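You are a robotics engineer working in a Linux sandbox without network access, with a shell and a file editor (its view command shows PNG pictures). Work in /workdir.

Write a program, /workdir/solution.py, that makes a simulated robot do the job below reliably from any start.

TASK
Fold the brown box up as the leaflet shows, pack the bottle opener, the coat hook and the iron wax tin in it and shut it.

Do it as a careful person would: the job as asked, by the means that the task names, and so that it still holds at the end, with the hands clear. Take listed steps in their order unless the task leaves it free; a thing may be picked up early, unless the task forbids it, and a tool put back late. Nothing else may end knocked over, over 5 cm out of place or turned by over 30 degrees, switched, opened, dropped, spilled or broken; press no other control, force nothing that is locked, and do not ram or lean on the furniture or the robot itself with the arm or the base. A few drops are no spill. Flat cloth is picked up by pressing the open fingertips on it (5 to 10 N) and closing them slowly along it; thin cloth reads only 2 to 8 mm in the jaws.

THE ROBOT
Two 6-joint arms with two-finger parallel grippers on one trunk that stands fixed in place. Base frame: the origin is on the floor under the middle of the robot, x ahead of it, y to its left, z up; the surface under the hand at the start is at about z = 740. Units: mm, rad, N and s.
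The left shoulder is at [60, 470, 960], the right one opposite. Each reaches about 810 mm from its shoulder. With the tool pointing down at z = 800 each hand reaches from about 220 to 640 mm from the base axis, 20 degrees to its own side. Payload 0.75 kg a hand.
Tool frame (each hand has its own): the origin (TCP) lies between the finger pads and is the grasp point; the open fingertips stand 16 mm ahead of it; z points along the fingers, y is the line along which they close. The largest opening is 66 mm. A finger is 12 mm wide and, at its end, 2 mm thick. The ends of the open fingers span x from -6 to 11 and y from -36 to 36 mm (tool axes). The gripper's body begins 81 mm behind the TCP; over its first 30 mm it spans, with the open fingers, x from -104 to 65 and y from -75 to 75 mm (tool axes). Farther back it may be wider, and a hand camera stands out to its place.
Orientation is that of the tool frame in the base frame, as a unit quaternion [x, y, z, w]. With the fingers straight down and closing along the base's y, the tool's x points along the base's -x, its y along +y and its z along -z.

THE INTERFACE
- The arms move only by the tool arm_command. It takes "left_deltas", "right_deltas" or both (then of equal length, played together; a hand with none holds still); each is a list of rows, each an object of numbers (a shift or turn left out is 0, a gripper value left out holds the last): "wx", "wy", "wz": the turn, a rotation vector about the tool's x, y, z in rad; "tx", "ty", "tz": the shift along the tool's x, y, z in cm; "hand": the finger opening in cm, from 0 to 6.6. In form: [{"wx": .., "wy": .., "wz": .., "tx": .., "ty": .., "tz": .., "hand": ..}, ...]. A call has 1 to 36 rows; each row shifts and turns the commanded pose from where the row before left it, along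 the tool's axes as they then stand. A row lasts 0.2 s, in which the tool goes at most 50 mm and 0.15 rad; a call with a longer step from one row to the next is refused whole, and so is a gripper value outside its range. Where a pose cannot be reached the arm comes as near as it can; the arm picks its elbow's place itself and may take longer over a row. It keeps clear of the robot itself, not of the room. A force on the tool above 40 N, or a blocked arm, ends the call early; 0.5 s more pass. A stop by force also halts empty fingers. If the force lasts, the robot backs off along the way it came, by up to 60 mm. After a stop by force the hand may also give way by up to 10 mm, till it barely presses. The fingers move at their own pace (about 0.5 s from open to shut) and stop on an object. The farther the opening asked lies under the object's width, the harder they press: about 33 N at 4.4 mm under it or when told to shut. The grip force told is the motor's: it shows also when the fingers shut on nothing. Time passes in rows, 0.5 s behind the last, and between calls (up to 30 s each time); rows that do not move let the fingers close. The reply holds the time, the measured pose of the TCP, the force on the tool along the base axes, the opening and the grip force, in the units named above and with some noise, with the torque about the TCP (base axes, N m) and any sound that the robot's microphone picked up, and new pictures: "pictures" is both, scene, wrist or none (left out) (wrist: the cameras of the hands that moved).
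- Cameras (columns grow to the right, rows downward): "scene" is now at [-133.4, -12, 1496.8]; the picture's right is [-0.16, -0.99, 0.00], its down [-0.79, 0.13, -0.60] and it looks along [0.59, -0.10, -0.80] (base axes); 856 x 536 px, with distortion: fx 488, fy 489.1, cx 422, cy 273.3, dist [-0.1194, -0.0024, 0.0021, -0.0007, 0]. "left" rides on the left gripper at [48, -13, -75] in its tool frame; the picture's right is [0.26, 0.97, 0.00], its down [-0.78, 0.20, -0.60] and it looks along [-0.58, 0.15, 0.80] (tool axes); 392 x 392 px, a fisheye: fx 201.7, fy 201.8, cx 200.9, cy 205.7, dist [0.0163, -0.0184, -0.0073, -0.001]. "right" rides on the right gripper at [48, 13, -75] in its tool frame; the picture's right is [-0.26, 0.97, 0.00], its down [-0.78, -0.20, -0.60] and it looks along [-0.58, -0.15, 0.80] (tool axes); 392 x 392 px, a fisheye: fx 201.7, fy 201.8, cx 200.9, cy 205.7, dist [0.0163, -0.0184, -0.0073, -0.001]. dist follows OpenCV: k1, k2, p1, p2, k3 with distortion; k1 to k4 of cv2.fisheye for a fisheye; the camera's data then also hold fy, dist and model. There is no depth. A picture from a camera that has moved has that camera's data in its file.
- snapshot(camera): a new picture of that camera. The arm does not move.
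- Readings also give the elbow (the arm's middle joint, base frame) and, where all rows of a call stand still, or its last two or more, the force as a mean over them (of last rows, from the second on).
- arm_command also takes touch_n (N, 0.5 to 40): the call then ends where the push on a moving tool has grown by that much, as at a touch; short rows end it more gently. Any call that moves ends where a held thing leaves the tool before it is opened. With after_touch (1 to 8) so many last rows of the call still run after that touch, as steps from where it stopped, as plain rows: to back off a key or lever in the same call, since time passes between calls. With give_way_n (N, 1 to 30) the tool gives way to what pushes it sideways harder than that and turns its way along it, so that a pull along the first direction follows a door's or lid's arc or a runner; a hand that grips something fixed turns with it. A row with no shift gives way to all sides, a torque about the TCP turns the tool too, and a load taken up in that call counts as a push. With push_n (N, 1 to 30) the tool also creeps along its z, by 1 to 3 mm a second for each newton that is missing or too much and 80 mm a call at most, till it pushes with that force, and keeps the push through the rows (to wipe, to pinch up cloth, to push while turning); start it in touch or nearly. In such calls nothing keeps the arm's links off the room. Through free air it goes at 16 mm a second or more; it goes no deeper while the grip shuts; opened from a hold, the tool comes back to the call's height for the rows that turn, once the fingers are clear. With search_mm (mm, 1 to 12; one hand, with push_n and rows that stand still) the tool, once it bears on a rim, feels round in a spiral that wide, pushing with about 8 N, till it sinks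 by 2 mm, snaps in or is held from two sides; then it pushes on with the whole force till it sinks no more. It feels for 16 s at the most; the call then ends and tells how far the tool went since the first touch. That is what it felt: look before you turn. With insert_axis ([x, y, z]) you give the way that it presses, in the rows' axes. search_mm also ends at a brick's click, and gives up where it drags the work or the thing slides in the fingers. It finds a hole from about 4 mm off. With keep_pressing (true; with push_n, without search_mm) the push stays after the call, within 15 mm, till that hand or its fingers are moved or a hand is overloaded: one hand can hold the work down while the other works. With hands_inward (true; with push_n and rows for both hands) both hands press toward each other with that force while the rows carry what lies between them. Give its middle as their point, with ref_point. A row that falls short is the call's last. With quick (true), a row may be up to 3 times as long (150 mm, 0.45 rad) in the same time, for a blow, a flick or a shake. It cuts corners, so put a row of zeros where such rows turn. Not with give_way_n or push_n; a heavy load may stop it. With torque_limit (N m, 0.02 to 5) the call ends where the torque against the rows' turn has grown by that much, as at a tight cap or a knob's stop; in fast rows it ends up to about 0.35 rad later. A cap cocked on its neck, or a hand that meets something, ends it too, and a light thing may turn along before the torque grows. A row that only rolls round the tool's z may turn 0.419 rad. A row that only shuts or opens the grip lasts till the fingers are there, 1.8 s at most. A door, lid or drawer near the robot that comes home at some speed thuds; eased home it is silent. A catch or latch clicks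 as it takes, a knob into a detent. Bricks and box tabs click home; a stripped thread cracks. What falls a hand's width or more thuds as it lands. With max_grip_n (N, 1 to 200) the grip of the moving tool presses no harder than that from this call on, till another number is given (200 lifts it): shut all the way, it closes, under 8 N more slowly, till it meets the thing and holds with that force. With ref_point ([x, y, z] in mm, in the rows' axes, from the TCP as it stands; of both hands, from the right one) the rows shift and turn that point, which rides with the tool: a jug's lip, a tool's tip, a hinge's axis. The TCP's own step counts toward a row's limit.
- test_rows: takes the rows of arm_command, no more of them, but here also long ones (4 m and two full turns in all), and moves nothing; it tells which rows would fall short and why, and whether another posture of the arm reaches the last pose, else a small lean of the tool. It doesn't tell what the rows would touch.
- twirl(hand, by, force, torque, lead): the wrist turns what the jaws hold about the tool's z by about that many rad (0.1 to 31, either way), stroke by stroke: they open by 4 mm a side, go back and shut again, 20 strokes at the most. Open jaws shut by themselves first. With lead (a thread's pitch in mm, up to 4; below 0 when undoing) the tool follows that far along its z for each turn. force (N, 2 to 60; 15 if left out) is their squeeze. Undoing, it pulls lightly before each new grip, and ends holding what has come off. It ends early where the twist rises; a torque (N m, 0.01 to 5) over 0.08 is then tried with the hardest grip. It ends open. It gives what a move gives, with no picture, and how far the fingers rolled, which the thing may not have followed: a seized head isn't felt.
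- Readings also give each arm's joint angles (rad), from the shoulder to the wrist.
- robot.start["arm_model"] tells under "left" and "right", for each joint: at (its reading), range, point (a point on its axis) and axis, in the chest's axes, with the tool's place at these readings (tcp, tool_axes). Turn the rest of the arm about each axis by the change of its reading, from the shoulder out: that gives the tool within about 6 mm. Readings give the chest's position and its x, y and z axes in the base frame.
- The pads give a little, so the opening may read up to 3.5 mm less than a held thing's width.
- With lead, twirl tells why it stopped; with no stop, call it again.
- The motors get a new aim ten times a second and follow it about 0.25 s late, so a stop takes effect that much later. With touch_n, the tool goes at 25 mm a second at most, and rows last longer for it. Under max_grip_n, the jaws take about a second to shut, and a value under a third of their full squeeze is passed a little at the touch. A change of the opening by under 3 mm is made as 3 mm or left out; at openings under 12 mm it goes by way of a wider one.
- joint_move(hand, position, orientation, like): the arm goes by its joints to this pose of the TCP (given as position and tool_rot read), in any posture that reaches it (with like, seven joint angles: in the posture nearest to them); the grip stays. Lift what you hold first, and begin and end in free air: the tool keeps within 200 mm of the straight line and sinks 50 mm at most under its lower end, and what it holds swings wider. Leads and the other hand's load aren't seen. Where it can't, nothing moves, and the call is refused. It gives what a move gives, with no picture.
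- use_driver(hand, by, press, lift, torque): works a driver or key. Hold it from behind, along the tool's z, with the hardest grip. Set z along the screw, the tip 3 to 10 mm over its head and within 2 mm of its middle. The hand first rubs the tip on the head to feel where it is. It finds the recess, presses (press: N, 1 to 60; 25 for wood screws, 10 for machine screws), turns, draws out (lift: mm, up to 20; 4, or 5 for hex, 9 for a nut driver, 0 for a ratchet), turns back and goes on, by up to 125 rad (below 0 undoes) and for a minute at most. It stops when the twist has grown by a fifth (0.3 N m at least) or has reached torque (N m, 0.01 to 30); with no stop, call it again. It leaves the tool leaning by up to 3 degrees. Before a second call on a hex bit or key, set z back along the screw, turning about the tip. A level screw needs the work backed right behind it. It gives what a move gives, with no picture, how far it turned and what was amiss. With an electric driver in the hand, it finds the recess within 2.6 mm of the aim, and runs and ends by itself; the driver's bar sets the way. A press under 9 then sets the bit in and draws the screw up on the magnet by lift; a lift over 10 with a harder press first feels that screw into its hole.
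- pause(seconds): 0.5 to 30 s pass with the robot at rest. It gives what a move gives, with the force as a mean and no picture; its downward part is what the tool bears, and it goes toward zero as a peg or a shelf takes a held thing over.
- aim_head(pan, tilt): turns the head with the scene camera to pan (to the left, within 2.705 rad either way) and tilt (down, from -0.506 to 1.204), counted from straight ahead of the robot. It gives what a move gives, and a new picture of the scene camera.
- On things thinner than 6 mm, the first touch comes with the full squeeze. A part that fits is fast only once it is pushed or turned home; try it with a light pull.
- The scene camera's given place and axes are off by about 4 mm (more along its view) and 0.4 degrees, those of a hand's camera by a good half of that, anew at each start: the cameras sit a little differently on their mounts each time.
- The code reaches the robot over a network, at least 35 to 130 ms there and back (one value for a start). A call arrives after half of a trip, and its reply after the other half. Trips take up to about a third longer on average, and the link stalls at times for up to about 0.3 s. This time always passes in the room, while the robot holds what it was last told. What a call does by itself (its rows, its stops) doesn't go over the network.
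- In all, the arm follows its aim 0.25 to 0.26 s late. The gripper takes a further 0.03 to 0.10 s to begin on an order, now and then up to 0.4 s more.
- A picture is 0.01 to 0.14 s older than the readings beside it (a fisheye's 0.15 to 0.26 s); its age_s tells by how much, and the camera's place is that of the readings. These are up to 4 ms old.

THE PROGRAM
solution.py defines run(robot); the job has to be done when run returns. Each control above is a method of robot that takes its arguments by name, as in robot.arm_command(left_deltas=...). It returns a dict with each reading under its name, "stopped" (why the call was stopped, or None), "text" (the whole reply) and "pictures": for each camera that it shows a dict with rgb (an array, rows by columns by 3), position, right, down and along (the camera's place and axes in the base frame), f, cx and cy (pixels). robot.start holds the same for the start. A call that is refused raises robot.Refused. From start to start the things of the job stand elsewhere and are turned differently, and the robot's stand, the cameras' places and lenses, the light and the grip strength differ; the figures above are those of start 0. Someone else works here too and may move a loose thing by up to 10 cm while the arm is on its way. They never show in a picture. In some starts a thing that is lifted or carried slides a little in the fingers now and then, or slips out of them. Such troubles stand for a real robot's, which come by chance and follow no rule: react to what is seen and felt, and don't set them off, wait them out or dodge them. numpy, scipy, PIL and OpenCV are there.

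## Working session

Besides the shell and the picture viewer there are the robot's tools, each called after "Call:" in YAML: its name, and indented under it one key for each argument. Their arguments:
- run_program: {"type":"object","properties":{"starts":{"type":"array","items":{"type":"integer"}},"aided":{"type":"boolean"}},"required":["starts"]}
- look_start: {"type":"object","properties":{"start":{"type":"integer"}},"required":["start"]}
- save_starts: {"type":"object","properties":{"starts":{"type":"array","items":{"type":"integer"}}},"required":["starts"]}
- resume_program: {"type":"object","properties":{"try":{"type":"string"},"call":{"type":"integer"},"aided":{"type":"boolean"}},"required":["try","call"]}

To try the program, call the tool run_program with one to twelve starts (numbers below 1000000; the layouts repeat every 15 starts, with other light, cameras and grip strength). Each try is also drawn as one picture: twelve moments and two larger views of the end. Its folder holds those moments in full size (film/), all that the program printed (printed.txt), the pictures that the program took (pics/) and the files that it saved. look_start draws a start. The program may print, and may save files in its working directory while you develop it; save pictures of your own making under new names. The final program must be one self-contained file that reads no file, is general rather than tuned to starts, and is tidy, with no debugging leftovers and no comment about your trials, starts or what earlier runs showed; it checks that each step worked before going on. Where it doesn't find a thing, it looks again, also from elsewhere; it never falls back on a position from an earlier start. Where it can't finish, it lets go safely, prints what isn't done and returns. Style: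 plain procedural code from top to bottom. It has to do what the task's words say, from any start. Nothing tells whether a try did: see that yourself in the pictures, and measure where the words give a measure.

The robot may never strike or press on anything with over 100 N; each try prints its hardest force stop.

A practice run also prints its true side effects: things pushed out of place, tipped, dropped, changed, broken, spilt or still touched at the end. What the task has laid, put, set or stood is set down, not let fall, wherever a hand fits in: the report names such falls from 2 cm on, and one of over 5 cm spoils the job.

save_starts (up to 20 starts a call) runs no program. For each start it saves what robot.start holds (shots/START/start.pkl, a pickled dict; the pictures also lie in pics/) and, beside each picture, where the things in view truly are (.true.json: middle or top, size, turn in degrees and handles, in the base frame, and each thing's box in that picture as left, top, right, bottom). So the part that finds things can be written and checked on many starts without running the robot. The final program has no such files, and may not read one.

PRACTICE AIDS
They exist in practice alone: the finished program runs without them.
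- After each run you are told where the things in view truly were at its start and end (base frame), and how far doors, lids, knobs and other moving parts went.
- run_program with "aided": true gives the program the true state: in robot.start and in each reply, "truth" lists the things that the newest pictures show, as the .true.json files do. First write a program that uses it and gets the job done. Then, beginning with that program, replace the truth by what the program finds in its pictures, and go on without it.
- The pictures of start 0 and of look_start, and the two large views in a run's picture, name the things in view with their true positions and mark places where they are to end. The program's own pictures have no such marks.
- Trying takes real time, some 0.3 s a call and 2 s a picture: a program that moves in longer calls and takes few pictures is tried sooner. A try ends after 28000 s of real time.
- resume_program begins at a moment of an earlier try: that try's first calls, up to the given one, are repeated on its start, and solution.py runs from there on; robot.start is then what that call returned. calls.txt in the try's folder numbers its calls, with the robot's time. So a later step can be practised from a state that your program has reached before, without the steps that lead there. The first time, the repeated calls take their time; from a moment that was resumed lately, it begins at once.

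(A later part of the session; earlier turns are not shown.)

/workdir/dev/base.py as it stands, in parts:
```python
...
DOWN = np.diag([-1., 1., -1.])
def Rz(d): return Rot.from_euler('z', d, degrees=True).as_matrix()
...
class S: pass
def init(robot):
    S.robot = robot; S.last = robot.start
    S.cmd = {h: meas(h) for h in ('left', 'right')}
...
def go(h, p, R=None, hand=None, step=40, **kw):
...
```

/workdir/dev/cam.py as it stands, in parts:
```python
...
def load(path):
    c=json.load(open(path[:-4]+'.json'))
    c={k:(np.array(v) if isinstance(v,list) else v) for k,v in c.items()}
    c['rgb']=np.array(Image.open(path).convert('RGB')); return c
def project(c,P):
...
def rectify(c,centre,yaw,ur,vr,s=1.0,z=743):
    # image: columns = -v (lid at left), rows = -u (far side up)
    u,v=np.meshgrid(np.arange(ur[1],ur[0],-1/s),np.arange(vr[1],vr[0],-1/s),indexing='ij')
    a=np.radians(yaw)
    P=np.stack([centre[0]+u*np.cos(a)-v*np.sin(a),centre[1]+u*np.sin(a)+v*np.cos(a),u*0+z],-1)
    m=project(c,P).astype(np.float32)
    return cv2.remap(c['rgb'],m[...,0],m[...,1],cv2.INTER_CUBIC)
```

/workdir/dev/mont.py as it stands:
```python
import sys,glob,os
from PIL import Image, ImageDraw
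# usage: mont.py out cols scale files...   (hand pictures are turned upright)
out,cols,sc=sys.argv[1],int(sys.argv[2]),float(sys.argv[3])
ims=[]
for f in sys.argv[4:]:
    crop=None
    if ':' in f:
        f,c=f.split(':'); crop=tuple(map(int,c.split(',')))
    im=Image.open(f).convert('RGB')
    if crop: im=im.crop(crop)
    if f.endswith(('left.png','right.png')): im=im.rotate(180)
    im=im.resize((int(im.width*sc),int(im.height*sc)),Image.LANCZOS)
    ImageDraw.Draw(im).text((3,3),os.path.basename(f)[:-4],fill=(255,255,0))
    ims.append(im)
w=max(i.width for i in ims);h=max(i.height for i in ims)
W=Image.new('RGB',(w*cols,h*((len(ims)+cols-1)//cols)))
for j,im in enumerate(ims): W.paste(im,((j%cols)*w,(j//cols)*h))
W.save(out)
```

View /workdir/pics/b.png

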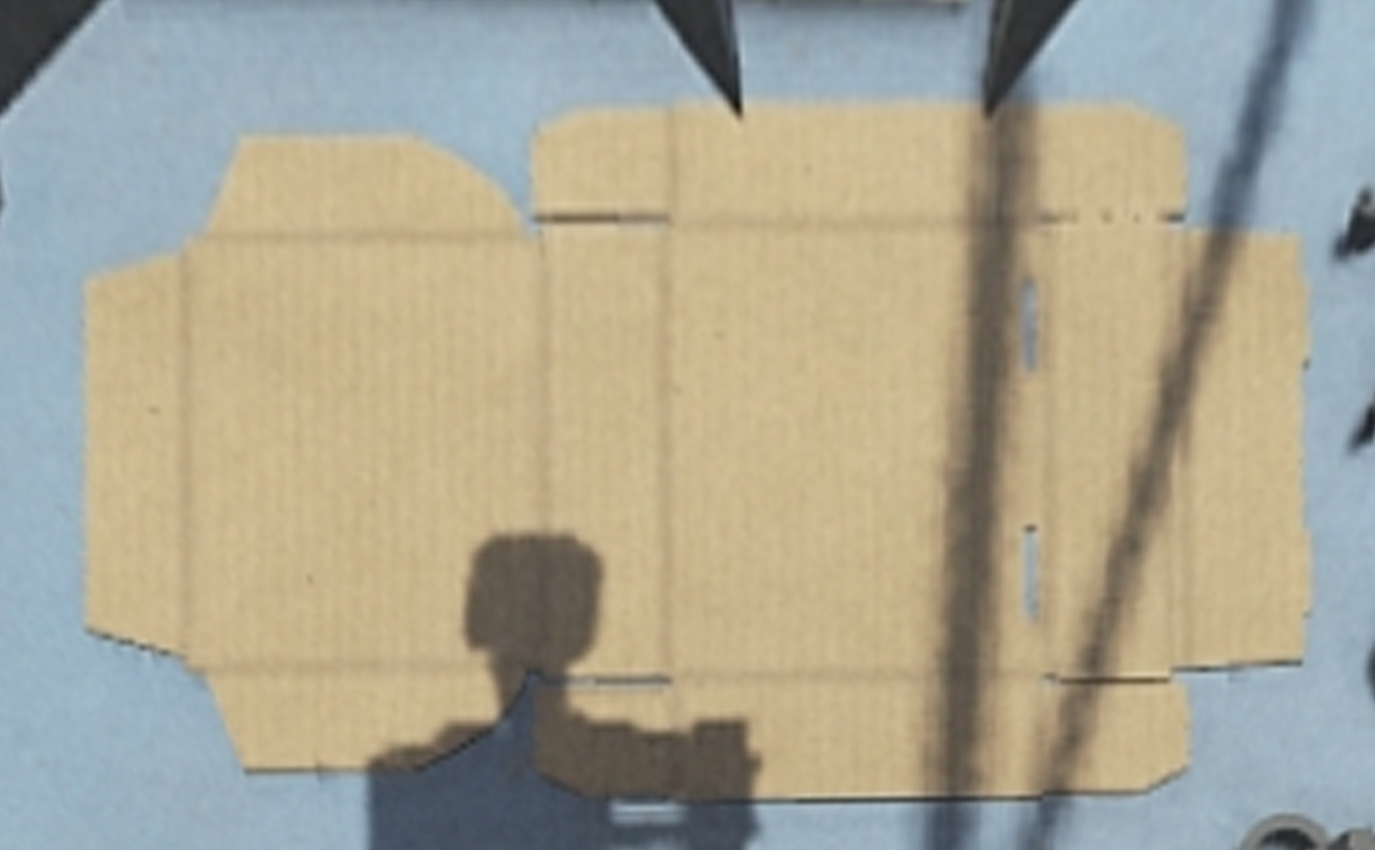

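View /workdir/pics/c.png

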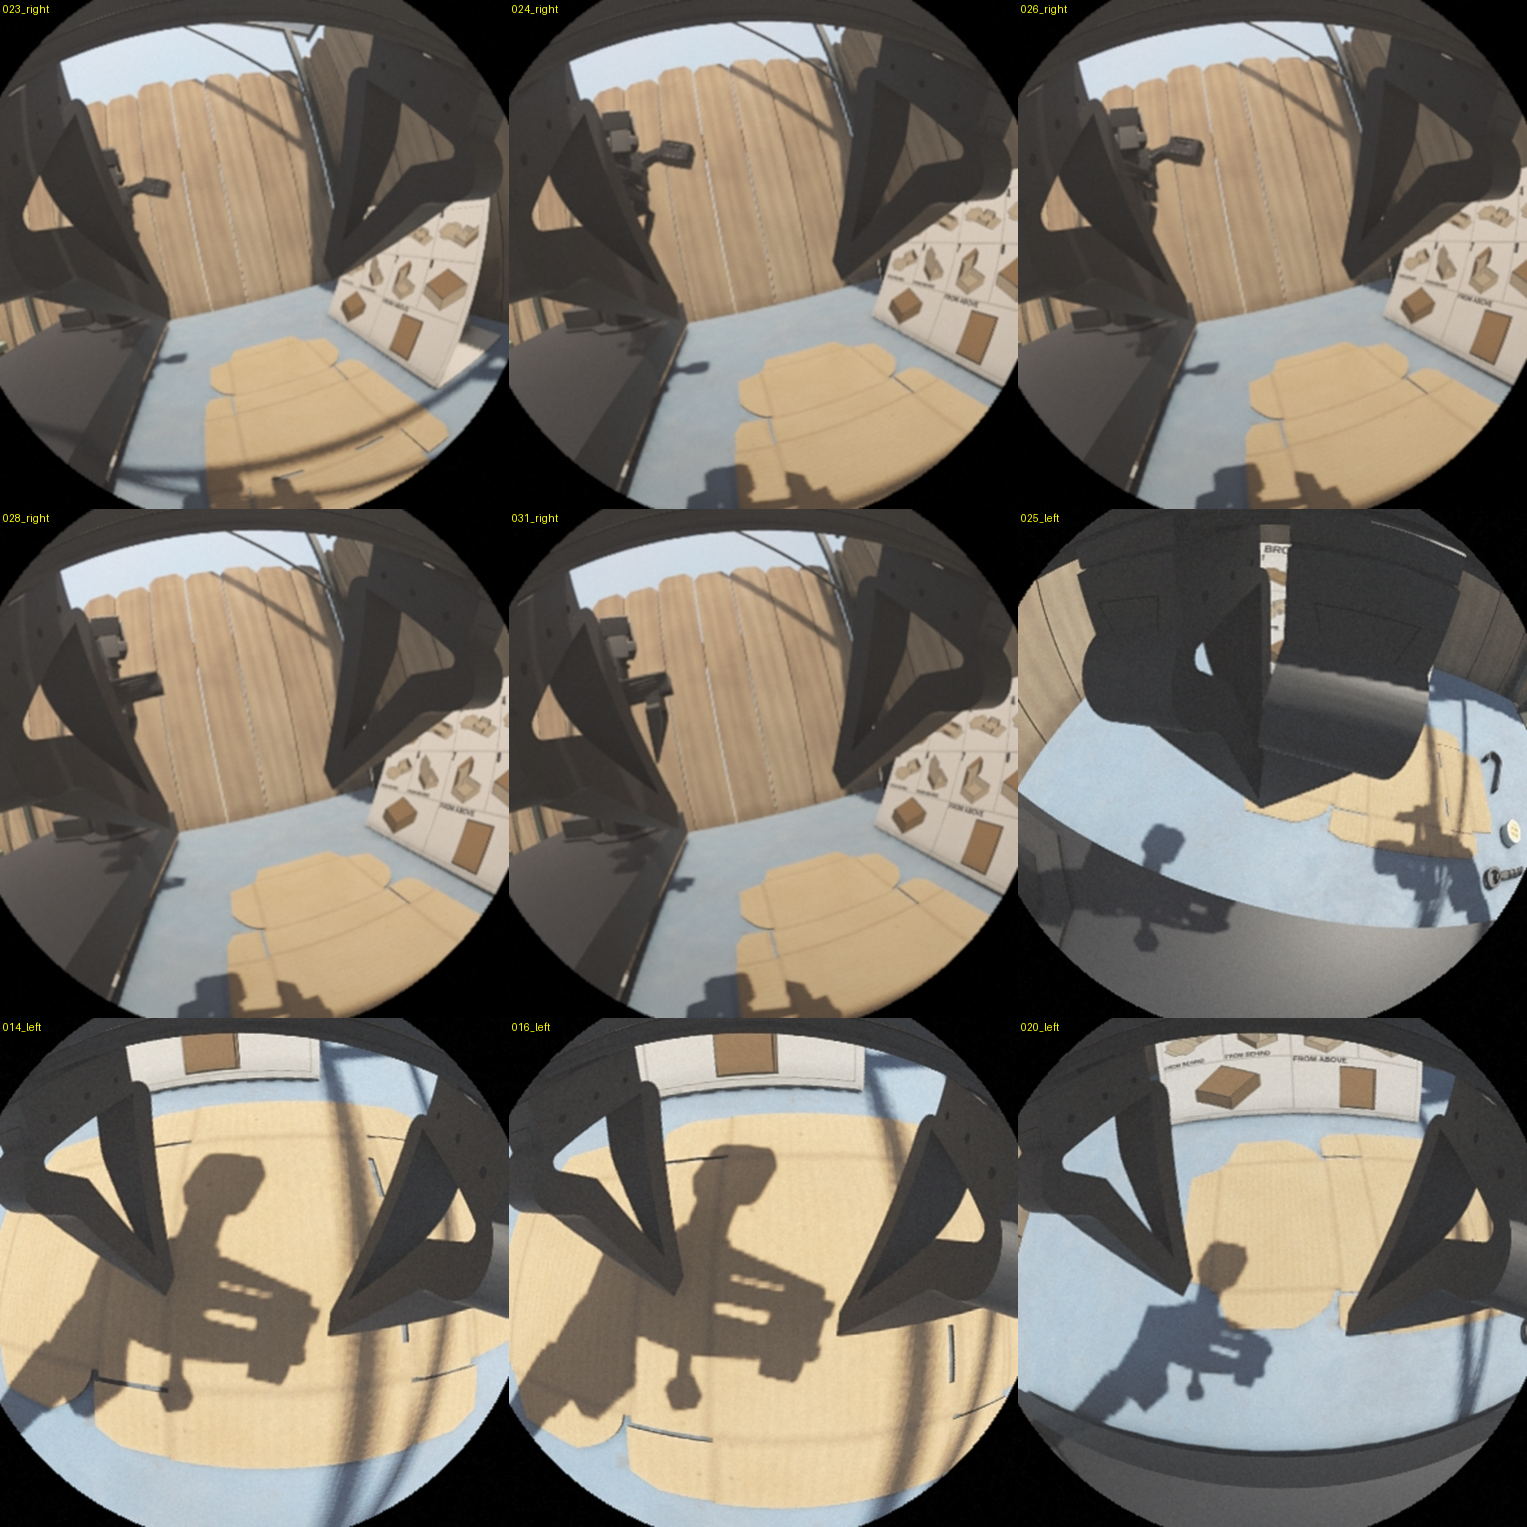

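```bash
cd /workdir; cat dev/base.py > solution.py; cat >> solution.py <<'EOF'
def run(robot):
    init(robot)
    go('right', [300, -450, 1050], Rz(0) @ DOWN)
    r = robot.aim_head(pan=0.2, tilt=0.6)
    c = r['pictures']['scene']
    d = c['along']; z = c['right']
    p = c['position'] + 380 * d + 40 * z
    go('left', [300, 150, 1150], DOWN)
    x = -d
    R = np.stack([x, np.cross(z, x), z], 1)
    go('left', p, R, pictures='scene'); print(S.last['left_joint angles'])
    go('left', p, R, hand=0); go('left', p, R, pictures='scene')
    go('left', p, R @ Rz(90), pictures='scene');  print(S.last['left_joint angles'])
    go('left', p, R @ Rz(0))
    go('left', p, R @ Rz(-90), hand=66, pictures='scene')
EOF
```

```text
(no output)
```

Call:
run_program:
  starts: [0]
  aided: true

```text
start 0: the program ran to its end; ended at 20 s after 9 calls; force stops 0; side effects: none; picture: runs/004_start0/film.png
truly, at the start (base frame, mm): brown box middle [433.0, 10.0, 741.0], turned -1.0 degrees; bottle opener middle [263.0, -197.0, 748.0], turned 95.0 degrees; brown box inside top [433.0, 11.0, 743.0], turned -1.0 degrees; coat hook middle [492.0, -203.0, 749.0], turned 150.0 degrees; iron wax tin middle [345.0, -226.0, 749.0], turned 75.0 degrees; brown box left side middle [317.0, 11.0, 741.0], turned to 0.0 degrees (shut 90.0, open 0.0); brown box left front ear middle [316.0, -92.0, 741.0], turned to -0.0 degrees (shut 90.0, open 0.0); brown box left back ear middle [318.0, 111.0, 741.0], turned to 0.0 degrees (shut 90.0, open 0.0); brown box front wall middle [432.0, -92.0, 741.0], turned to -0.0 degrees (shut 90.0, open 0.0); brown box back wall middle [434.0, 111.0, 741.0], turned to -0.0 degrees (shut 90.0, open 0.0); brown box wall top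 middle [431.0, -120.0, 741.0], turned to -0.0 degrees (shut 90.0, open 0.0); brown box inner wall middle [431.0, -147.0, 741.0], turned to -0.0 degrees (shut 90.0, open 0.0); brown box right side middle [549.0, 8.0, 741.0], turned to 0.0 degrees (shut 90.0, open 0.0); brown box left lid wing middle [329.0, 211.0, 741.0], turned to 0.0 degrees (shut 90.0, open 0.0); brown box right front ear middle [548.0, -94.0, 741.0], turned to -0.0 degrees (shut 90.0, open 0.0); brown box lid middle [435.0, 207.0, 741.0], turned to 0.0 degrees (shut 90.0, open 0.0)
truly, at the end (base frame, mm): brown box middle [433.0, 10.0, 741.0], turned -1.0 degrees; bottle opener middle [263.0, -197.0, 748.0], turned 95.0 degrees; brown box inside top [433.0, 11.0, 743.0], turned -1.0 degrees; coat hook middle [492.0, -203.0, 749.0], turned 150.0 degrees; iron wax tin middle [345.0, -226.0, 749.0], turned 75.0 degrees; scrap tray middle [377.0, -730.0, 752.0], turned -90.0 degrees
truly, parts that move: brown box left side turns from 90 (shut) to 0 (open) degrees: 0 at the start, 0 to 0 on the way, 0 at the end; brown box left front ear turns from 90 (shut) to 0 (open) degrees: -0 at the start, -0 to -0 on the way, -0 at the end; brown box left back ear turns from 90 (shut) to 0 (open) degrees: 0 at the start, 0 to 0 on the way, 0 at the end; brown box front wall turns from 90 (shut) to 0 (open) degrees: -0 at the start, -0 to -0 on the way, -0 at the end; brown box back wall turns from 90 (shut) to 0 (open) degrees: -0 at the start, -0 to -0 on the way, -0 at the end; brown box wall top turns from 90 (shut) to 0 (open) degrees: -0 at the start, -0 to -0 on the way, -0 at the end; brown box inner wall turns from 90 (shut) to 0 (open) degrees: -0 at the start, -0 to -0 on the way, -0 at the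 end; brown box right side turns from 90 (shut) to 0 (open) degrees: 0 at the start, 0 to 0 on the way, 0 at the end
right cmd [ 300. -450. 1050.] got [ 302.1 -447.8 1050.5] rot err [ 0.2 -0.2  0. ] F [3.8, 0.9, 1.9] stop None
left cmd [ 300.  150. 1150.] got [ 298.1  148.5 1148.4] rot err [-0.2 -0.2 -0.1] F [3.5, -5.1, 5.0] stop None
left cmd [ 196.2   41.2 1310. ] got [ 194.3   43.2 1309.1] rot err [ 0.1 -0.7 -0.4] F [2.4, -4.7, 3.0] stop None
[1.178, -0.349, 0.0, 1.765, 0.922, 0.251, 1.251]
left cmd [ 196.2   41.2 1310. ] got [ 194.5   43.1 1309. ] rot err [-0.2 -0.7 -0.3] F [2.5, -3.7, 0.5] stop None
left cmd [ 196.2   41.2 1310. ] got [ 194.6   43.2 1308.8] rot err [-0.2 -0.7 -0.1] F [3.0, -3.0, 0.9] stop None
left cmd [ 196.2   41.2 1310. ] got [ 194.1   43.1 1307.3] rot err [0.1 0.2 0. ] F [-0.1, -1.9, 0.0] stop None
[1.183, -0.349, 0.0, 1.77, 0.892, 0.241, -0.276]
left cmd [ 196.2   41.2 1310. ] got [ 194.    43.3 1308.5] rot err [-0.  -0.5  0. ] F [1.7, -1.6, 1.1] stop None
left cmd [ 196.2   41.2 1310. ] got [ 192.1   43.2 1308.9] rot err [-0.2 -0.8 -0.5] F [1.3, -2.9, 1.7] stop None
```

```bash
cd /workdir; ls runs/004_start0/pics/*scene.png; cat > dev/grip_view.py <<'EOF'
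import sys,glob; sys.path.insert(0,'dev')
from cam import *
from base import *
fs=sorted(glob.glob('runs/004_start0/pics/*scene.png'))[-4:]
out=[]
for f,a in zip(fs,(0,0,90,-90)):
    c=load(f); d=c['along']; z=c['right']; x=-d
    R=np.stack([x,np.cross(z,x),z],1)
    p=np.array([194.3,43.2,1309])
    s=3
    zz,yy=np.meshgrid(np.arange(-220,30,1/s),np.arange(-120,120,1/s))
    P=p+zz[...,None]*R[:,2]+yy[...,None]*R[:,1]
    m=project(c,P).astype(np.float32)
    im=cv2.remap(c['rgb'],m[...,0],m[...,1],cv2.INTER_CUBIC)
    im=(255*np.clip(im/140.,0,1)**0.8).astype(np.uint8)
    for t in range(-220,30,20):
        X=int((t+220)*s); cv2.line(im,(X,0),(X,8),(255,0,0)); cv2.putText(im,str(t),(X-10,20),0,0.35,(255,0,0))
        for w in range(-120,120,20): cv2.circle(im,(X,int((w+120)*s)),1,(255,0,0),-1)
    for w in range(-100,120,20): cv2.putText(im,str(w),(2,int((w+120)*s)),0,0.35,(255,0,0))
    out.append(im)
Image.fromarray(np.vstack([np.hstack(out[:2]),np.hstack(out[2:])])).save('pics/a.png')
EOF
python3 dev/grip_view.py
```

```text
runs/004_start0/pics/000_scene.png
runs/004_start0/pics/002_scene.png
runs/004_start0/pics/004_scene.png
runs/004_start0/pics/006_scene.png
runs/004_start0/pics/007_scene.png
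runs/004_start0/pics/009_scene.png
```

View /workdir/pics/a.png

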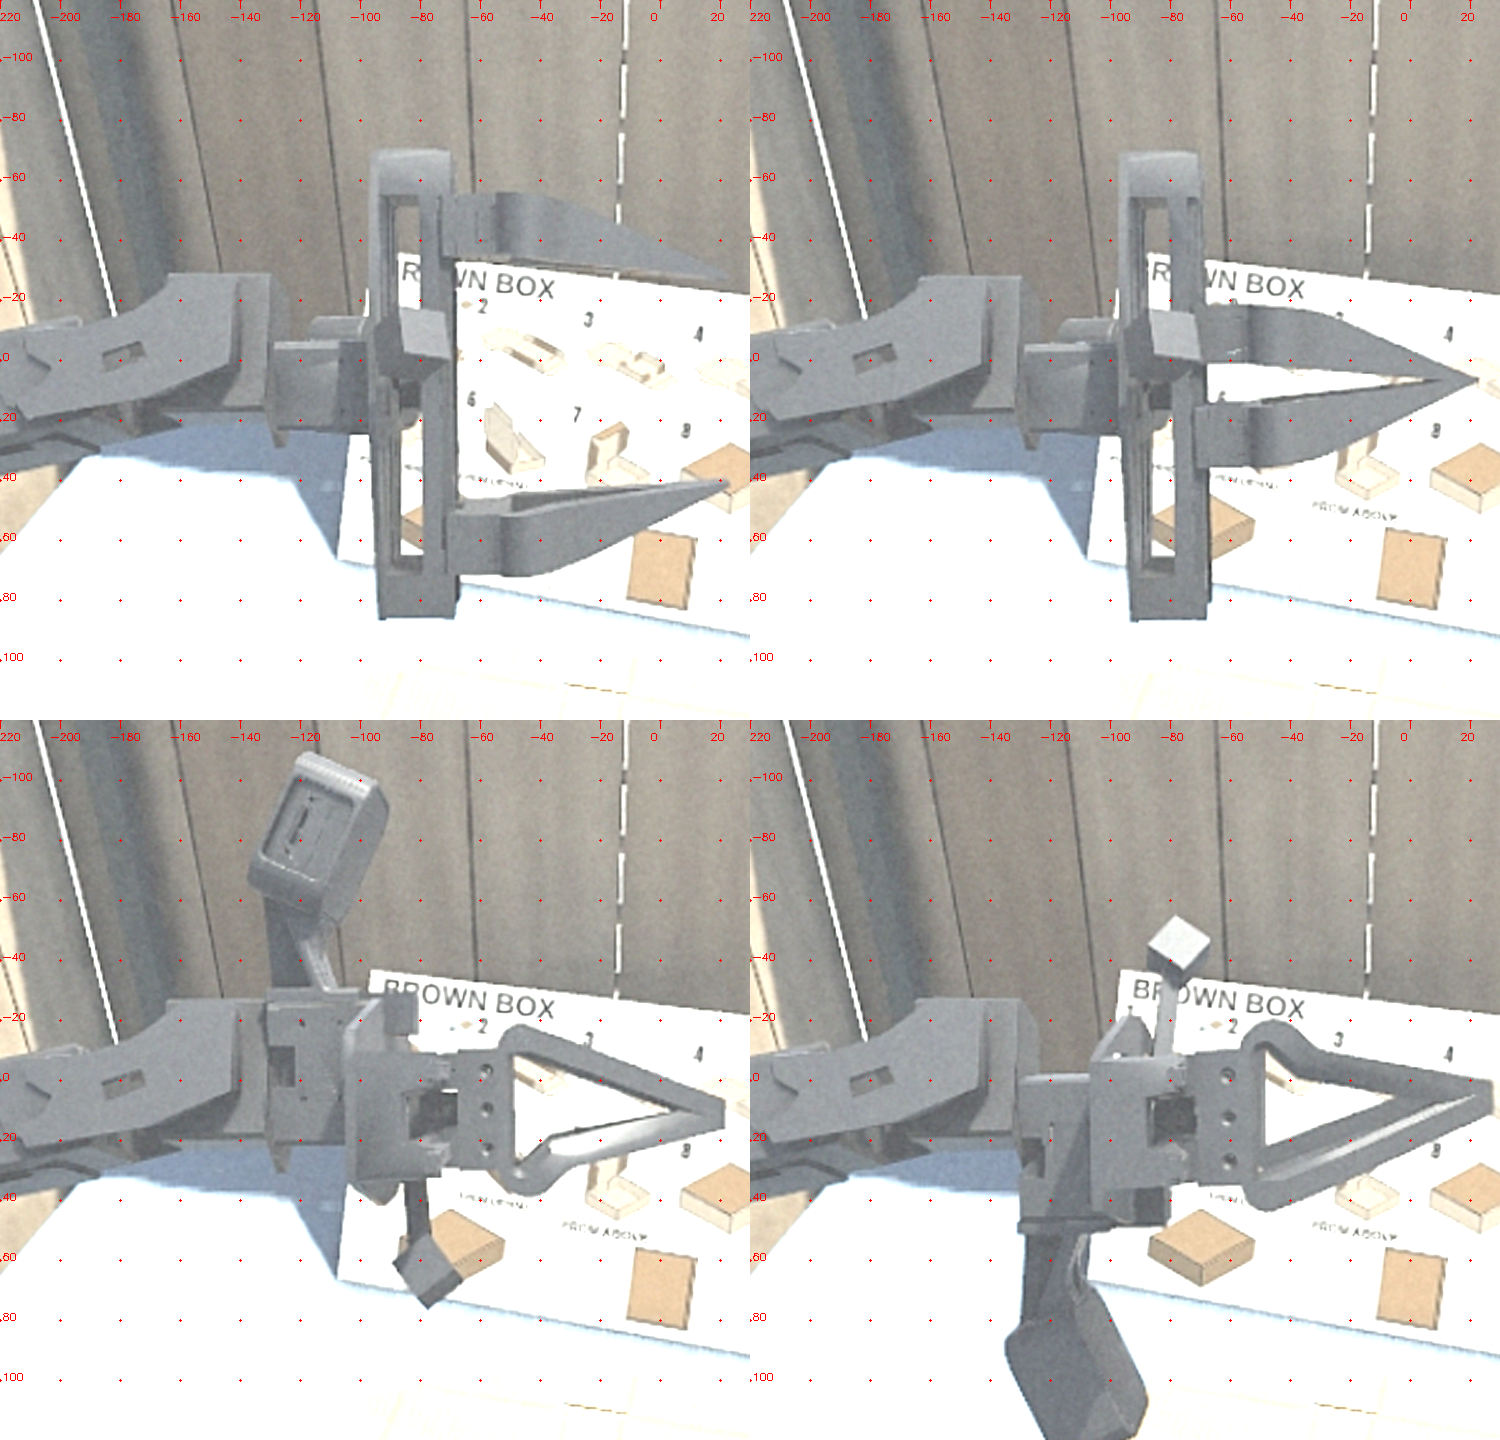

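```bash
cd /workdir; cat > dev/geo.py <<'EOF'
import json,sys,pickle; sys.path.insert(0,'dev')
import numpy as np
from collections import defaultdict
np.set_printoptions(precision=1,suppress=True)
acc=defaultdict(list)
for i in range(15):
    T={}
    for c in ['scene','left','right']:
        for t in json.load(open(f'shots/{i}/pics/000_{c}.true.json'))['things']: T[t['name']]=t
    b=T['brown box']; c=np.array(b['centre'][:2])
    g=lambda n:np.array(T['brown box '+n]['centre'][:2])
    a=np.radians(b['yaw'])
    try:
        d=g('lid')-g('inner wall'); a=np.arctan2(d[1],d[0])-np.pi/2
    except KeyError: pass
    R=np.array([[np.cos(a),-np.sin(a)],[np.sin(a),np.cos(a)]])
    for n,t in T.items():
        if 'pivot' in t:
            acc[n].append(np.r_[(np.array(t['centre'][:2])-c)@R,(np.array(t['pivot'][:2])-c)@R])
    print(i,[ (n,t.get('centre'),t.get('size'),t.get('yaw')) for n,t in T.items() if not n.startswith(('brown','bottle','coat','iron'))])
for n,v in acc.items(): print(n,len(v),np.mean(v,0))
EOF
python3 dev/geo.py
cat >> dev/cam.py <<'EOF'
def rays(c,px):
    px=np.asarray(px,float).reshape(-1,1,2); K=np.array([[c['f'],0,c['cx']],[0,c['fy'],c['cy']],[0,0,1]])
    if c['model']=='fisheye':
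        a=(px[:,0]-[c['cx'],c['cy']])/[c['f'],c['fy']]; rd=np.linalg.norm(a,axis=1)+1e-9; t=rd.copy(); k=c['dist']
        for _ in range(10): t2=t*t; t=rd/(1+t2*(k[0]+t2*(k[1]+t2*(k[2]+t2*k[3]))))
        q=np.c_[a/rd[:,None]*np.sin(t)[:,None],np.cos(t)]
    else:
        q=cv2.undistortPoints(px,K,c['dist'])[:,0]; q=np.c_[q,np.ones(len(q))]
    return q@np.stack([c['right'],c['down'],c['along']])
def onplane(c,px,z):
    d=rays(c,px); return c['position']+d*((z-c['position'][2])/d[:,2])[:,None]
EOF
python3 -c "
import sys; sys.path.insert(0,'dev')
from cam import *
np.set_printoptions(precision=0,suppress=True)
c=load('shots/0/pics/000_scene.png')
for z in (820,833,850): print(z,onplane(c,[(10,428),(745,322)],z))
out=[]
for i in range(15):
    c=load(f'shots/{i}/pics/000_scene.png')
    im=rectify(c,(0,0),0,(150,900),(-550,650),0.3,z=740)
    for x in range(200,900,100):
        for y in range(-500,700,100): cv2.circle(im,(int((650-y)*.3),int((900-x)*.3)),1+(y==0 and x==400),(255,0,0),-1)
    out.append(im)
out.append(out[0]*0)
Image.fromarray(np.vstack([np.hstack(out[k:k+4]) for k in range(0,16,4)])).save('pics/a.png')
"
```

```text
0 []
1 []
2 []
3 []
4 []
5 []
6 []
7 []
8 []
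9 []
10 []
11 []
12 []
13 []
14 []
brown box left side 15 [-116.2    0.   -91.6   -0.1]
brown box left front ear 15 [-115.9 -102.6 -116.8  -73.3]
brown box left back ear 15 [-116.1  100.7 -116.8   73.2]
brown box front wall 15 [   0.  -101.4    0.1  -76.6]
brown box back wall 15 [ -0.  101.3   0.1  76.6]
brown box wall top 15 [   0.  -129.3    0.  -125.6]
brown box inner wall 15 [  -0.  -156.5   -0.  -132.4]
brown box right side 15 [116.2  -0.   91.4  -0.1]
brown box left lid wing 14 [-105.8  200.4  -87.1  197.2]
brown box right front ear 9 [ 116.  -102.3  116.7  -73. ]
brown box lid 12 [  0.  197.4  -0.1 125.5]
brown box right back ear 10 [116.1 100.7 116.8  73.2]
820 [[ 173.  589.  820.]
 [ 174. -622.  820.]]
833 [[ 168.  578.  833.]
 [ 168. -611.  833.]]
850 [[ 160.  563.  850.]
 [ 161. -595.  850.]]
```

View /workdir/pics/a.png

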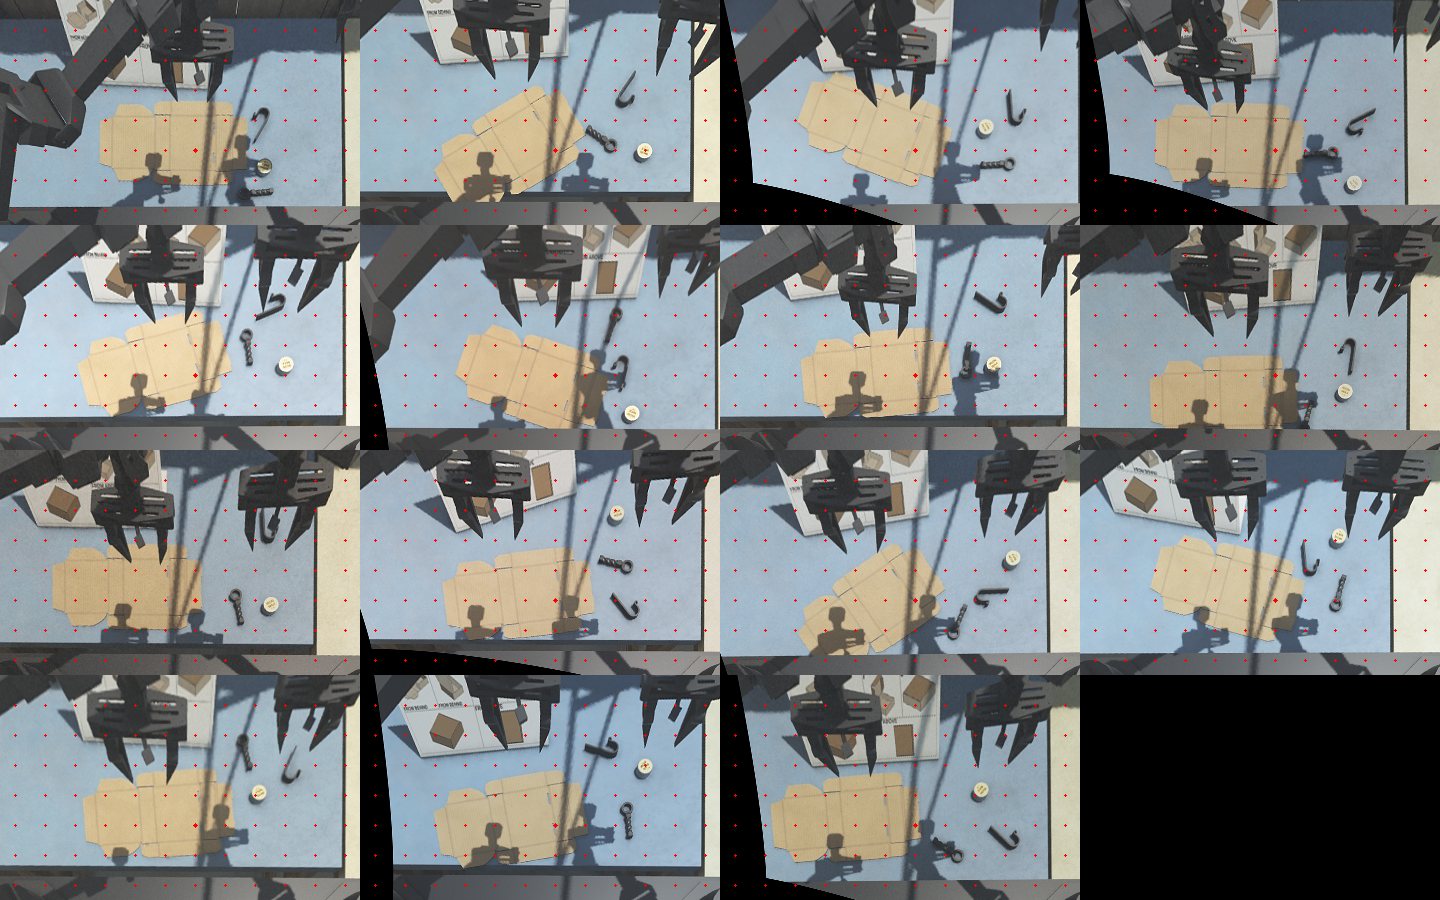

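```bash
cd /workdir; cat > dev/base.py <<'EOF'
import numpy as np, cv2, json, pickle
from scipy.spatial.transform import Rotation as Rot
from PIL import Image
np.set_printoptions(precision=1, suppress=True, linewidth=200)
DOWN = np.diag([-1., 1., -1.])
def Rz(d): return Rot.from_euler('z', d, degrees=True).as_matrix()
def Ry(d): return Rot.from_euler('y', d, degrees=True).as_matrix()
def Rx(d): return Rot.from_euler('x', d, degrees=True).as_matrix()
class S: pass
def init(robot):
    S.robot = robot; S.last = robot.start
    S.cmd = {h: meas(h) for h in ('left', 'right')}
def meas(h, r=None):
    r = r or S.last
    return np.array(r[h + '_position'], float), Rot.from_quat(r[h + '_tool_rot']).as_matrix()
def rows_to(p0, R0, p1, R1, step=40, turn=0.14, n=None):
    rv = Rot.from_matrix(R0.T @ R1).as_rotvec()
    n = n or max(1, int(np.ceil(max(np.linalg.norm(p1 - p0) / step, np.linalg.norm(rv) / turn))))
    out = []
    for i in range(n):
        R = R0 @ Rot.from_rotvec(rv * i / n).as_matrix()
        t = R.T @ (p1 - p0) / n / 10
        out.append(dict(zip(('wx', 'wy', 'wz', 'tx', 'ty', 'tz'), map(float, [*(rv / n), *t]))))
    return out
def path(h, pts, R=None, tip=(0, 0, 16), hand=None, step=40, **kw):
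    p0, R0 = S.cmd[h]
    rows = []
    for q in pts:
        if isinstance(q, tuple) and len(q) == 2: q, R = q
        R = R0 if R is None else R
        p = np.array(q, float) - R @ np.array(tip, float)
        rows += rows_to(p0, R0, p, R, step); p0, R0 = p, R
    if hand is not None: rows[0]['hand'] = hand / 10
    while rows:
        part, rows = rows[:36], rows[36:]
        S.last = S.robot.arm_command(**{h + '_deltas': part}, **kw)
    S.cmd[h] = (p, R)
    pm, Rm = meas(h)
    print(h, 'tip cmd', p + R @ np.array(tip, float), 'got', pm + Rm @ np.array(tip, float), 'rot err', np.degrees(Rot.from_matrix(Rm @ R.T).as_rotvec()), 'F', S.last[h + '_contact_force'], 'stop', S.last['stopped'])
    extra = [l for l in S.last['text'].split('\n') if not l.startswith(('left_', 'right_', 'time', 'chest', 'head', 'left joints', 'right joints'))]
    if extra: print('   ', extra)
    if S.last['stopped']: S.cmd[h] = (pm, Rm)
    return S.last
def go(h, p, R=None, **kw): return path(h, [np.array(p, float)], R, **kw)
def truth(r=None):
    r = r or S.robot.snapshot(camera='scene')
    T = r['truth']; T = T['things'] if isinstance(T, dict) else T
    print('   TRUTH', '; '.join(f"{t['name'][10:]} {t['now']:.0f}" if 'now' in t else f"{t['name']} {t.get('centre')} {t['yaw']} tilt {t.get('tilt')}" for t in T if t['name'].startswith('brown') and 'inside' not in t['name'] and abs(t.get('now', 1)) > 0))
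EOF
cat dev/base.py > solution.py; cat >> solution.py <<'EOF'
def run(robot):
    init(robot)
    robot.aim_head(pan=0.0, tilt=0.9)
    RL = Rx(-30) @ Rz(90) @ DOWN
    go('left', [420, 60, 800], RL, hand=0)
    go('left', [420, 60, 720], step=5)
    # right: open, inner face of the near finger to the flap's edge
    RR = Rx(25) @ Ry(-15) @ Rz(-90) @ DOWN
    print(RR)
    tip = (0, -33, 16)
    go('right', [275, -30, 800], RR, tip=tip, pictures='both')
    go('right', [275, -30, 755], tip=tip, step=10)
    for z in (745, 740, 735, 730):
        go('right', [275, -30, z], tip=tip, step=5)
    robot.snapshot(camera='right')
    for x in (290, 300, 305):
        go('right', [x, -30, 732], tip=tip, step=5)
    robot.snapshot(camera='right')
    for a in (5, 15, 30, 50):
        r = go('right', [341 - 38 * np.cos(np.radians(a)), -30, 740 + 45 * np.sin(np.radians(a))], tip=tip, step=5, pictures='both')
        truth(r)
EOF
```

```text
(no output)
```

Call:
run_program:
  starts: [0]
  aided: true

```text
start 0: the program ran to its end; ended at 28 s after 18 calls; force stops 4, the hardest at 44 N; side effects: gift box is still touched; picture: runs/005_start0/film.png
truly, at the start (base frame, mm): brown box middle [433.0, 10.0, 741.0], turned -1.0 degrees; bottle opener middle [263.0, -197.0, 748.0], turned 95.0 degrees; brown box inside top [433.0, 11.0, 743.0], turned -1.0 degrees; coat hook middle [492.0, -203.0, 749.0], turned 150.0 degrees; iron wax tin middle [345.0, -226.0, 749.0], turned 75.0 degrees; brown box left side middle [317.0, 11.0, 741.0], turned to 0.0 degrees (shut 90.0, open 0.0); brown box left front ear middle [316.0, -92.0, 741.0], turned to -0.0 degrees (shut 90.0, open 0.0); brown box left back ear middle [318.0, 111.0, 741.0],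 turned to 0.0 degrees (shut 90.0, open 0.0); brown box front wall middle [432.0, -92.0, 741.0], turned to -0.0 degrees (shut 90.0, open 0.0); brown box back wall middle [434.0, 111.0, 741.0], turned to -0.0 degrees (shut 90.0, open 0.0); brown box wall top middle [431.0, -120.0, 741.0], turned to -0.0 degrees (shut 90.0, open 0.0); brown box inner wall middle [431.0, -147.0, 741.0], turned to -0.0 degrees (shut 90.0, open 0.0); brown box right side middle [549.0, 8.0, 741.0], turned to 0.0 degrees (shut 90.0, open 0.0); brown box left lid wing middle [329.0, 211.0, 741.0], turned to 0.0 degrees (shut 90.0, open 0.0); brown box right front ear middle [548.0, -94.0, 741.0], turned to -0.0 degrees (shut 90.0, open 0.0); brown box lid middle [435.0, 207.0, 741.0], turned to 0.0 degrees (shut 90.0, open 0.0)
truly, at the end (base frame, mm): brown box middle [440.0, 2.0, 741.0], turned 0.0 degrees; bottle opener middle [263.0, -197.0, 748.0], turned 95.0 degrees; brown box inside top [440.0, 4.0, 743.0], turned 0.0 degrees; coat hook middle [492.0, -203.0, 749.0], turned 150.0 degrees; iron wax tin middle [345.0, -226.0, 749.0], turned 75.0 degrees; brown box back wall middle [440.0, 103.0, 742.0], turned to 0.0 degrees (shut 90.0, open 0.0); brown box left side middle [323.0, 3.0, 742.0], turned to 0.1 degrees (shut 90.0, open 0.0); brown box left front ear middle [323.0, -100.0, 742.0], turned to -0.0 degrees (shut 90.0, open 0.0); brown box left back ear middle [324.0, 104.0, 742.0], turned to 0.1 degrees (shut 90.0, open 0.0); brown box front wall middle [439.0, -99.0, 742.0], turned to 0.4 degrees (shut 90.0, open 0.0); brown box right back ear middle [556.0, 102.0, 742.0], turned to 0.1 degrees (shut 90.0, open 0.0); brown box wall top middle [439.0, -127.0, 742.0],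 turned to -0.0 degrees (shut 90.0, open 0.0); brown box lid middle [441.0, 199.0, 742.0], turned to -0.0 degrees (shut 90.0, open 0.0); brown box right side middle [556.0, 1.0, 742.0], turned to 0.1 degrees (shut 90.0, open 0.0); brown box inner wall middle [439.0, -155.0, 742.0], turned to -0.0 degrees (shut 90.0, open 0.0); brown box left lid wing middle [335.0, 203.0, 742.0], turned to 0.0 degrees (shut 90.0, open 0.0)
truly, parts that move: brown box left side turns from 90 (shut) to 0 (open) degrees: 0 at the start, 0 to 0.1 on the way, 0.1 at the end; brown box left front ear turns from 90 (shut) to 0 (open) degrees: -0 at the start, -0 to -0 on the way, -0 at the end; brown box left back ear turns from 90 (shut) to 0 (open) degrees: 0 at the start, 0 to 0.1 on the way, 0.1 at the end; brown box front wall turns from 90 (shut) to 0 (open) degrees: -0 at the start, -0 to 0.4 on the way, 0.4 at the end; brown box back wall turns from 90 (shut) to 0 (open) degrees: -0 at the start, -0 to 0.2 on the way, 0 at the end; brown box wall top turns from 90 (shut) to 0 (open) degrees: -0 at the start, -0 to -0 on the way, -0 at the end; brown box inner wall turns from 90 (shut) to 0 (open) degrees: -0 at the start, -0 to -0 on the way, -0 at the end; brown box right side turns from 90 (shut) to 0 (open) degrees: 0 at the start, 0 to 0.1 on the way, 0.1 at the end
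 [-0.9  0.   1.2] F [-1.5, -3.4, 5.8] stop stopped in row 4 (right hand): the force on the tool passed its limit at 43 N (the readings are from after the stop); the commanded pose is now the measured one
    ['stops so far: 2, the hardest at 43 N', 'stopped in row 4 (right hand): the force on the tool passed its limit at 43 N (the readings are from after the stop); the commanded pose is now the measured one']
right tip cmd [300. -30. 732.] got [279.  -33.  743.1] rot err [-1.2  0.4  1.8] F [-1.2, -2.6, 5.3] stop stopped in row 5 (right hand): the force on the tool passed its limit at 44 N (the readings are from after the stop); the commanded pose is now the measured one
    ['stops so far: 3, the hardest at 44 N', 'stopped in row 5 (right hand): the force on the tool passed its limit at 44 N (the readings are from after the stop); the commanded pose is now the measured one']
right tip cmd [305. -30. 732.] got [279.5 -32.2 742.9] rot err [-1.1  0.6  1.8] F [-1.9, -3.3, 4.9] stop stopped in row 6 (right hand): the force on the tool passed its limit at 43 N (the readings are from after the stop); the commanded pose is now the measured one
    ['stops so far: 4, the hardest at 44 N', 'stopped in row 6 (right hand): the force on the tool passed its limit at 43 N (the readings are from after the stop); the commanded pose is now the measured one']
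right tip cmd [303.1 -30.  743.9] got [299.  -29.8 746.3] rot err [ 0.4 -0.3  0.2] F [-3.0, -4.0, 1.7] stop None
    ['stops so far: 4, the hardest at 44 N']
   TRUTH brown box [440.0, 2.0, 741.0] 0.0 tilt 0; left side 0; left back ear 0; front wall 0; right back ear 0; right side 0
right tip cmd [304.3 -30.  751.6] got [299.3 -32.4 746. ] rot err [-0.3  0.2  0.2] F [-1.8, -1.8, -0.5] stop None
    ['stops so far: 4, the hardest at 44 N']
   TRUTH brown box [440.0, 2.0, 741.0] 0.0 tilt 0; left side 0; left back ear 0; front wall 0; right back ear 0; right side 0
right tip cmd [308.1 -30.  762.5] got [301.3 -34.1 751.8] rot err [-0.8  0.5  0.2] F [-1.0, 0.0, -3.3] stop None
    ['stops so far: 4, the hardest at 44 N']
   TRUTH brown box [440.0, 2.0, 741.0] 0.0 tilt 0; left side 0; left back ear 0; front wall 0; right back ear 0; right side 0
right tip cmd [316.6 -30.  774.5] got [310.  -34.6 763.2] rot err [-0.9  0.6  0.2] F [-1.4, 0.3, -2.7] stop None
    ['stops so far: 4, the hardest at 44 N']
   TRUTH brown box [440.0, 2.0, 741.0] 0.0 tilt 0; left side 0; left back ear 0; front wall 0; right back ear 0; right side 0
```

```bash
cd /workdir; head -20 runs/005_start0/printed.txt | cut -c1-230; d=runs/005_start0/pics; ls $d/*.png | tr '\n' ' '; python3 dev/mont.py pics/a.png 3 1.2 $(ls $d/*right.png | sed -n '2,4p;7,8p') $(ls $d/*scene.png | tail -1):230,80,622,472
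```

```text
left tip cmd [420.  60. 800.] got [419.5  55.3 807.7] rot err [-0.7 -0.8 -1. ] F [1.5, -0.5, 1.3] stop None
left tip cmd [420.  60. 720.] got [424.1  49.4 746.8] rot err [-2.1 -1.1 -0.1] F [-8.3, 9.1, 21.6] stop None
[[-0.   1.   0.3]
 [ 0.9 -0.1  0.4]
 [ 0.4  0.2 -0.9]]
right tip cmd [275. -30. 800.] got [276.2 -36.2 798.4] rot err [-0.8 -0.1  0.1] F [-2.5, -4.1, 1.1] stop None
right tip cmd [275. -30. 755.] got [278.8 -34.8 755. ] rot err [-0.8 -0.4 -0.1] F [-1.1, -4.0, 3.1] stop None
right tip cmd [275. -30. 745.] got [278.5 -34.7 744.6] rot err [-0.8 -0.5  0.1] F [-1.6, -3.6, 3.1] stop None
right tip cmd [275. -30. 740.] got [278.7 -34.4 743.2] rot err [-0.8 -0.6  0.1] F [-4.6, -10.0, 10.8] stop None
right tip cmd [275. -30. 735.] got [278.9 -34.3 743. ] rot err [-0.8 -0.8  0.2] F [-9.3, -16.9, 22.8] stop None
right tip cmd [275. -30. 730.] got [278.4 -34.5 743.1] rot err [-1.1 -1.   0.5] F [-1.0, -1.9, 4.0] stop stopped in row 1 (right hand): the force on the tool passed its limit at 41 N (the readings are from after the stop); the com
    ['stops so far: 1, the hardest at 41 N', 'stopped in row 1 (right hand): the force on the tool passed its limit at 41 N (the readings are from after the stop); the commanded pose is now the measured one']
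right tip cmd [290. -30. 732.] got [278.7 -33.3 743.1] rot err [-0.9  0.   1.2] F [-1.5, -3.4, 5.8] stop stopped in row 4 (right hand): the force on the tool passed its limit at 43 N (the readings are from after the stop); the com
    ['stops so far: 2, the hardest at 43 N', 'stopped in row 4 (right hand): the force on the tool passed its limit at 43 N (the readings are from after the stop); the commanded pose is now the measured one']
right tip cmd [300. -30. 732.] got [279.  -33.  743.1] rot err [-1.2  0.4  1.8] F [-1.2, -2.6, 5.3] stop stopped in row 5 (right hand): the force on the tool passed its limit at 44 N (the readings are from after the stop); the com
    ['stops so far: 3, the hardest at 44 N', 'stopped in row 5 (right hand): the force on the tool passed its limit at 44 N (the readings are from after the stop); the commanded pose is now the measured one']
right tip cmd [305. -30. 732.] got [279.5 -32.2 742.9] rot err [-1.1  0.6  1.8] F [-1.9, -3.3, 4.9] stop stopped in row 6 (right hand): the force on the tool passed its limit at 43 N (the readings are from after the stop); the com
    ['stops so far: 4, the hardest at 44 N', 'stopped in row 6 (right hand): the force on the tool passed its limit at 43 N (the readings are from after the stop); the commanded pose is now the measured one']
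right tip cmd [303.1 -30.  743.9] got [299.  -29.8 746.3] rot err [ 0.4 -0.3  0.2] F [-3.0, -4.0, 1.7] stop None
    ['stops so far: 4, the hardest at 44 N']
runs/005_start0/pics/000_left.png runs/005_start0/pics/000_right.png runs/005_start0/pics/000_scene.png runs/005_start0/pics/001_scene.png runs/005_start0/pics/005_right.png runs/005_start0/pics/005_scene.png runs/005_start0/pics/012_right.png runs/005_start0/pics/017_right.png runs/005_start0/pics/018_right.png runs/005_start0/pics/018_scene.png runs/005_start0/pics/019_right.png runs/005_start0/pics/019_scene.png runs/005_start0/pics/020_right.png runs/005_start0/pics/020_scene.png runs/005_start0/pics/021_right.png runs/005_start0/pics/021_scene.png 
```

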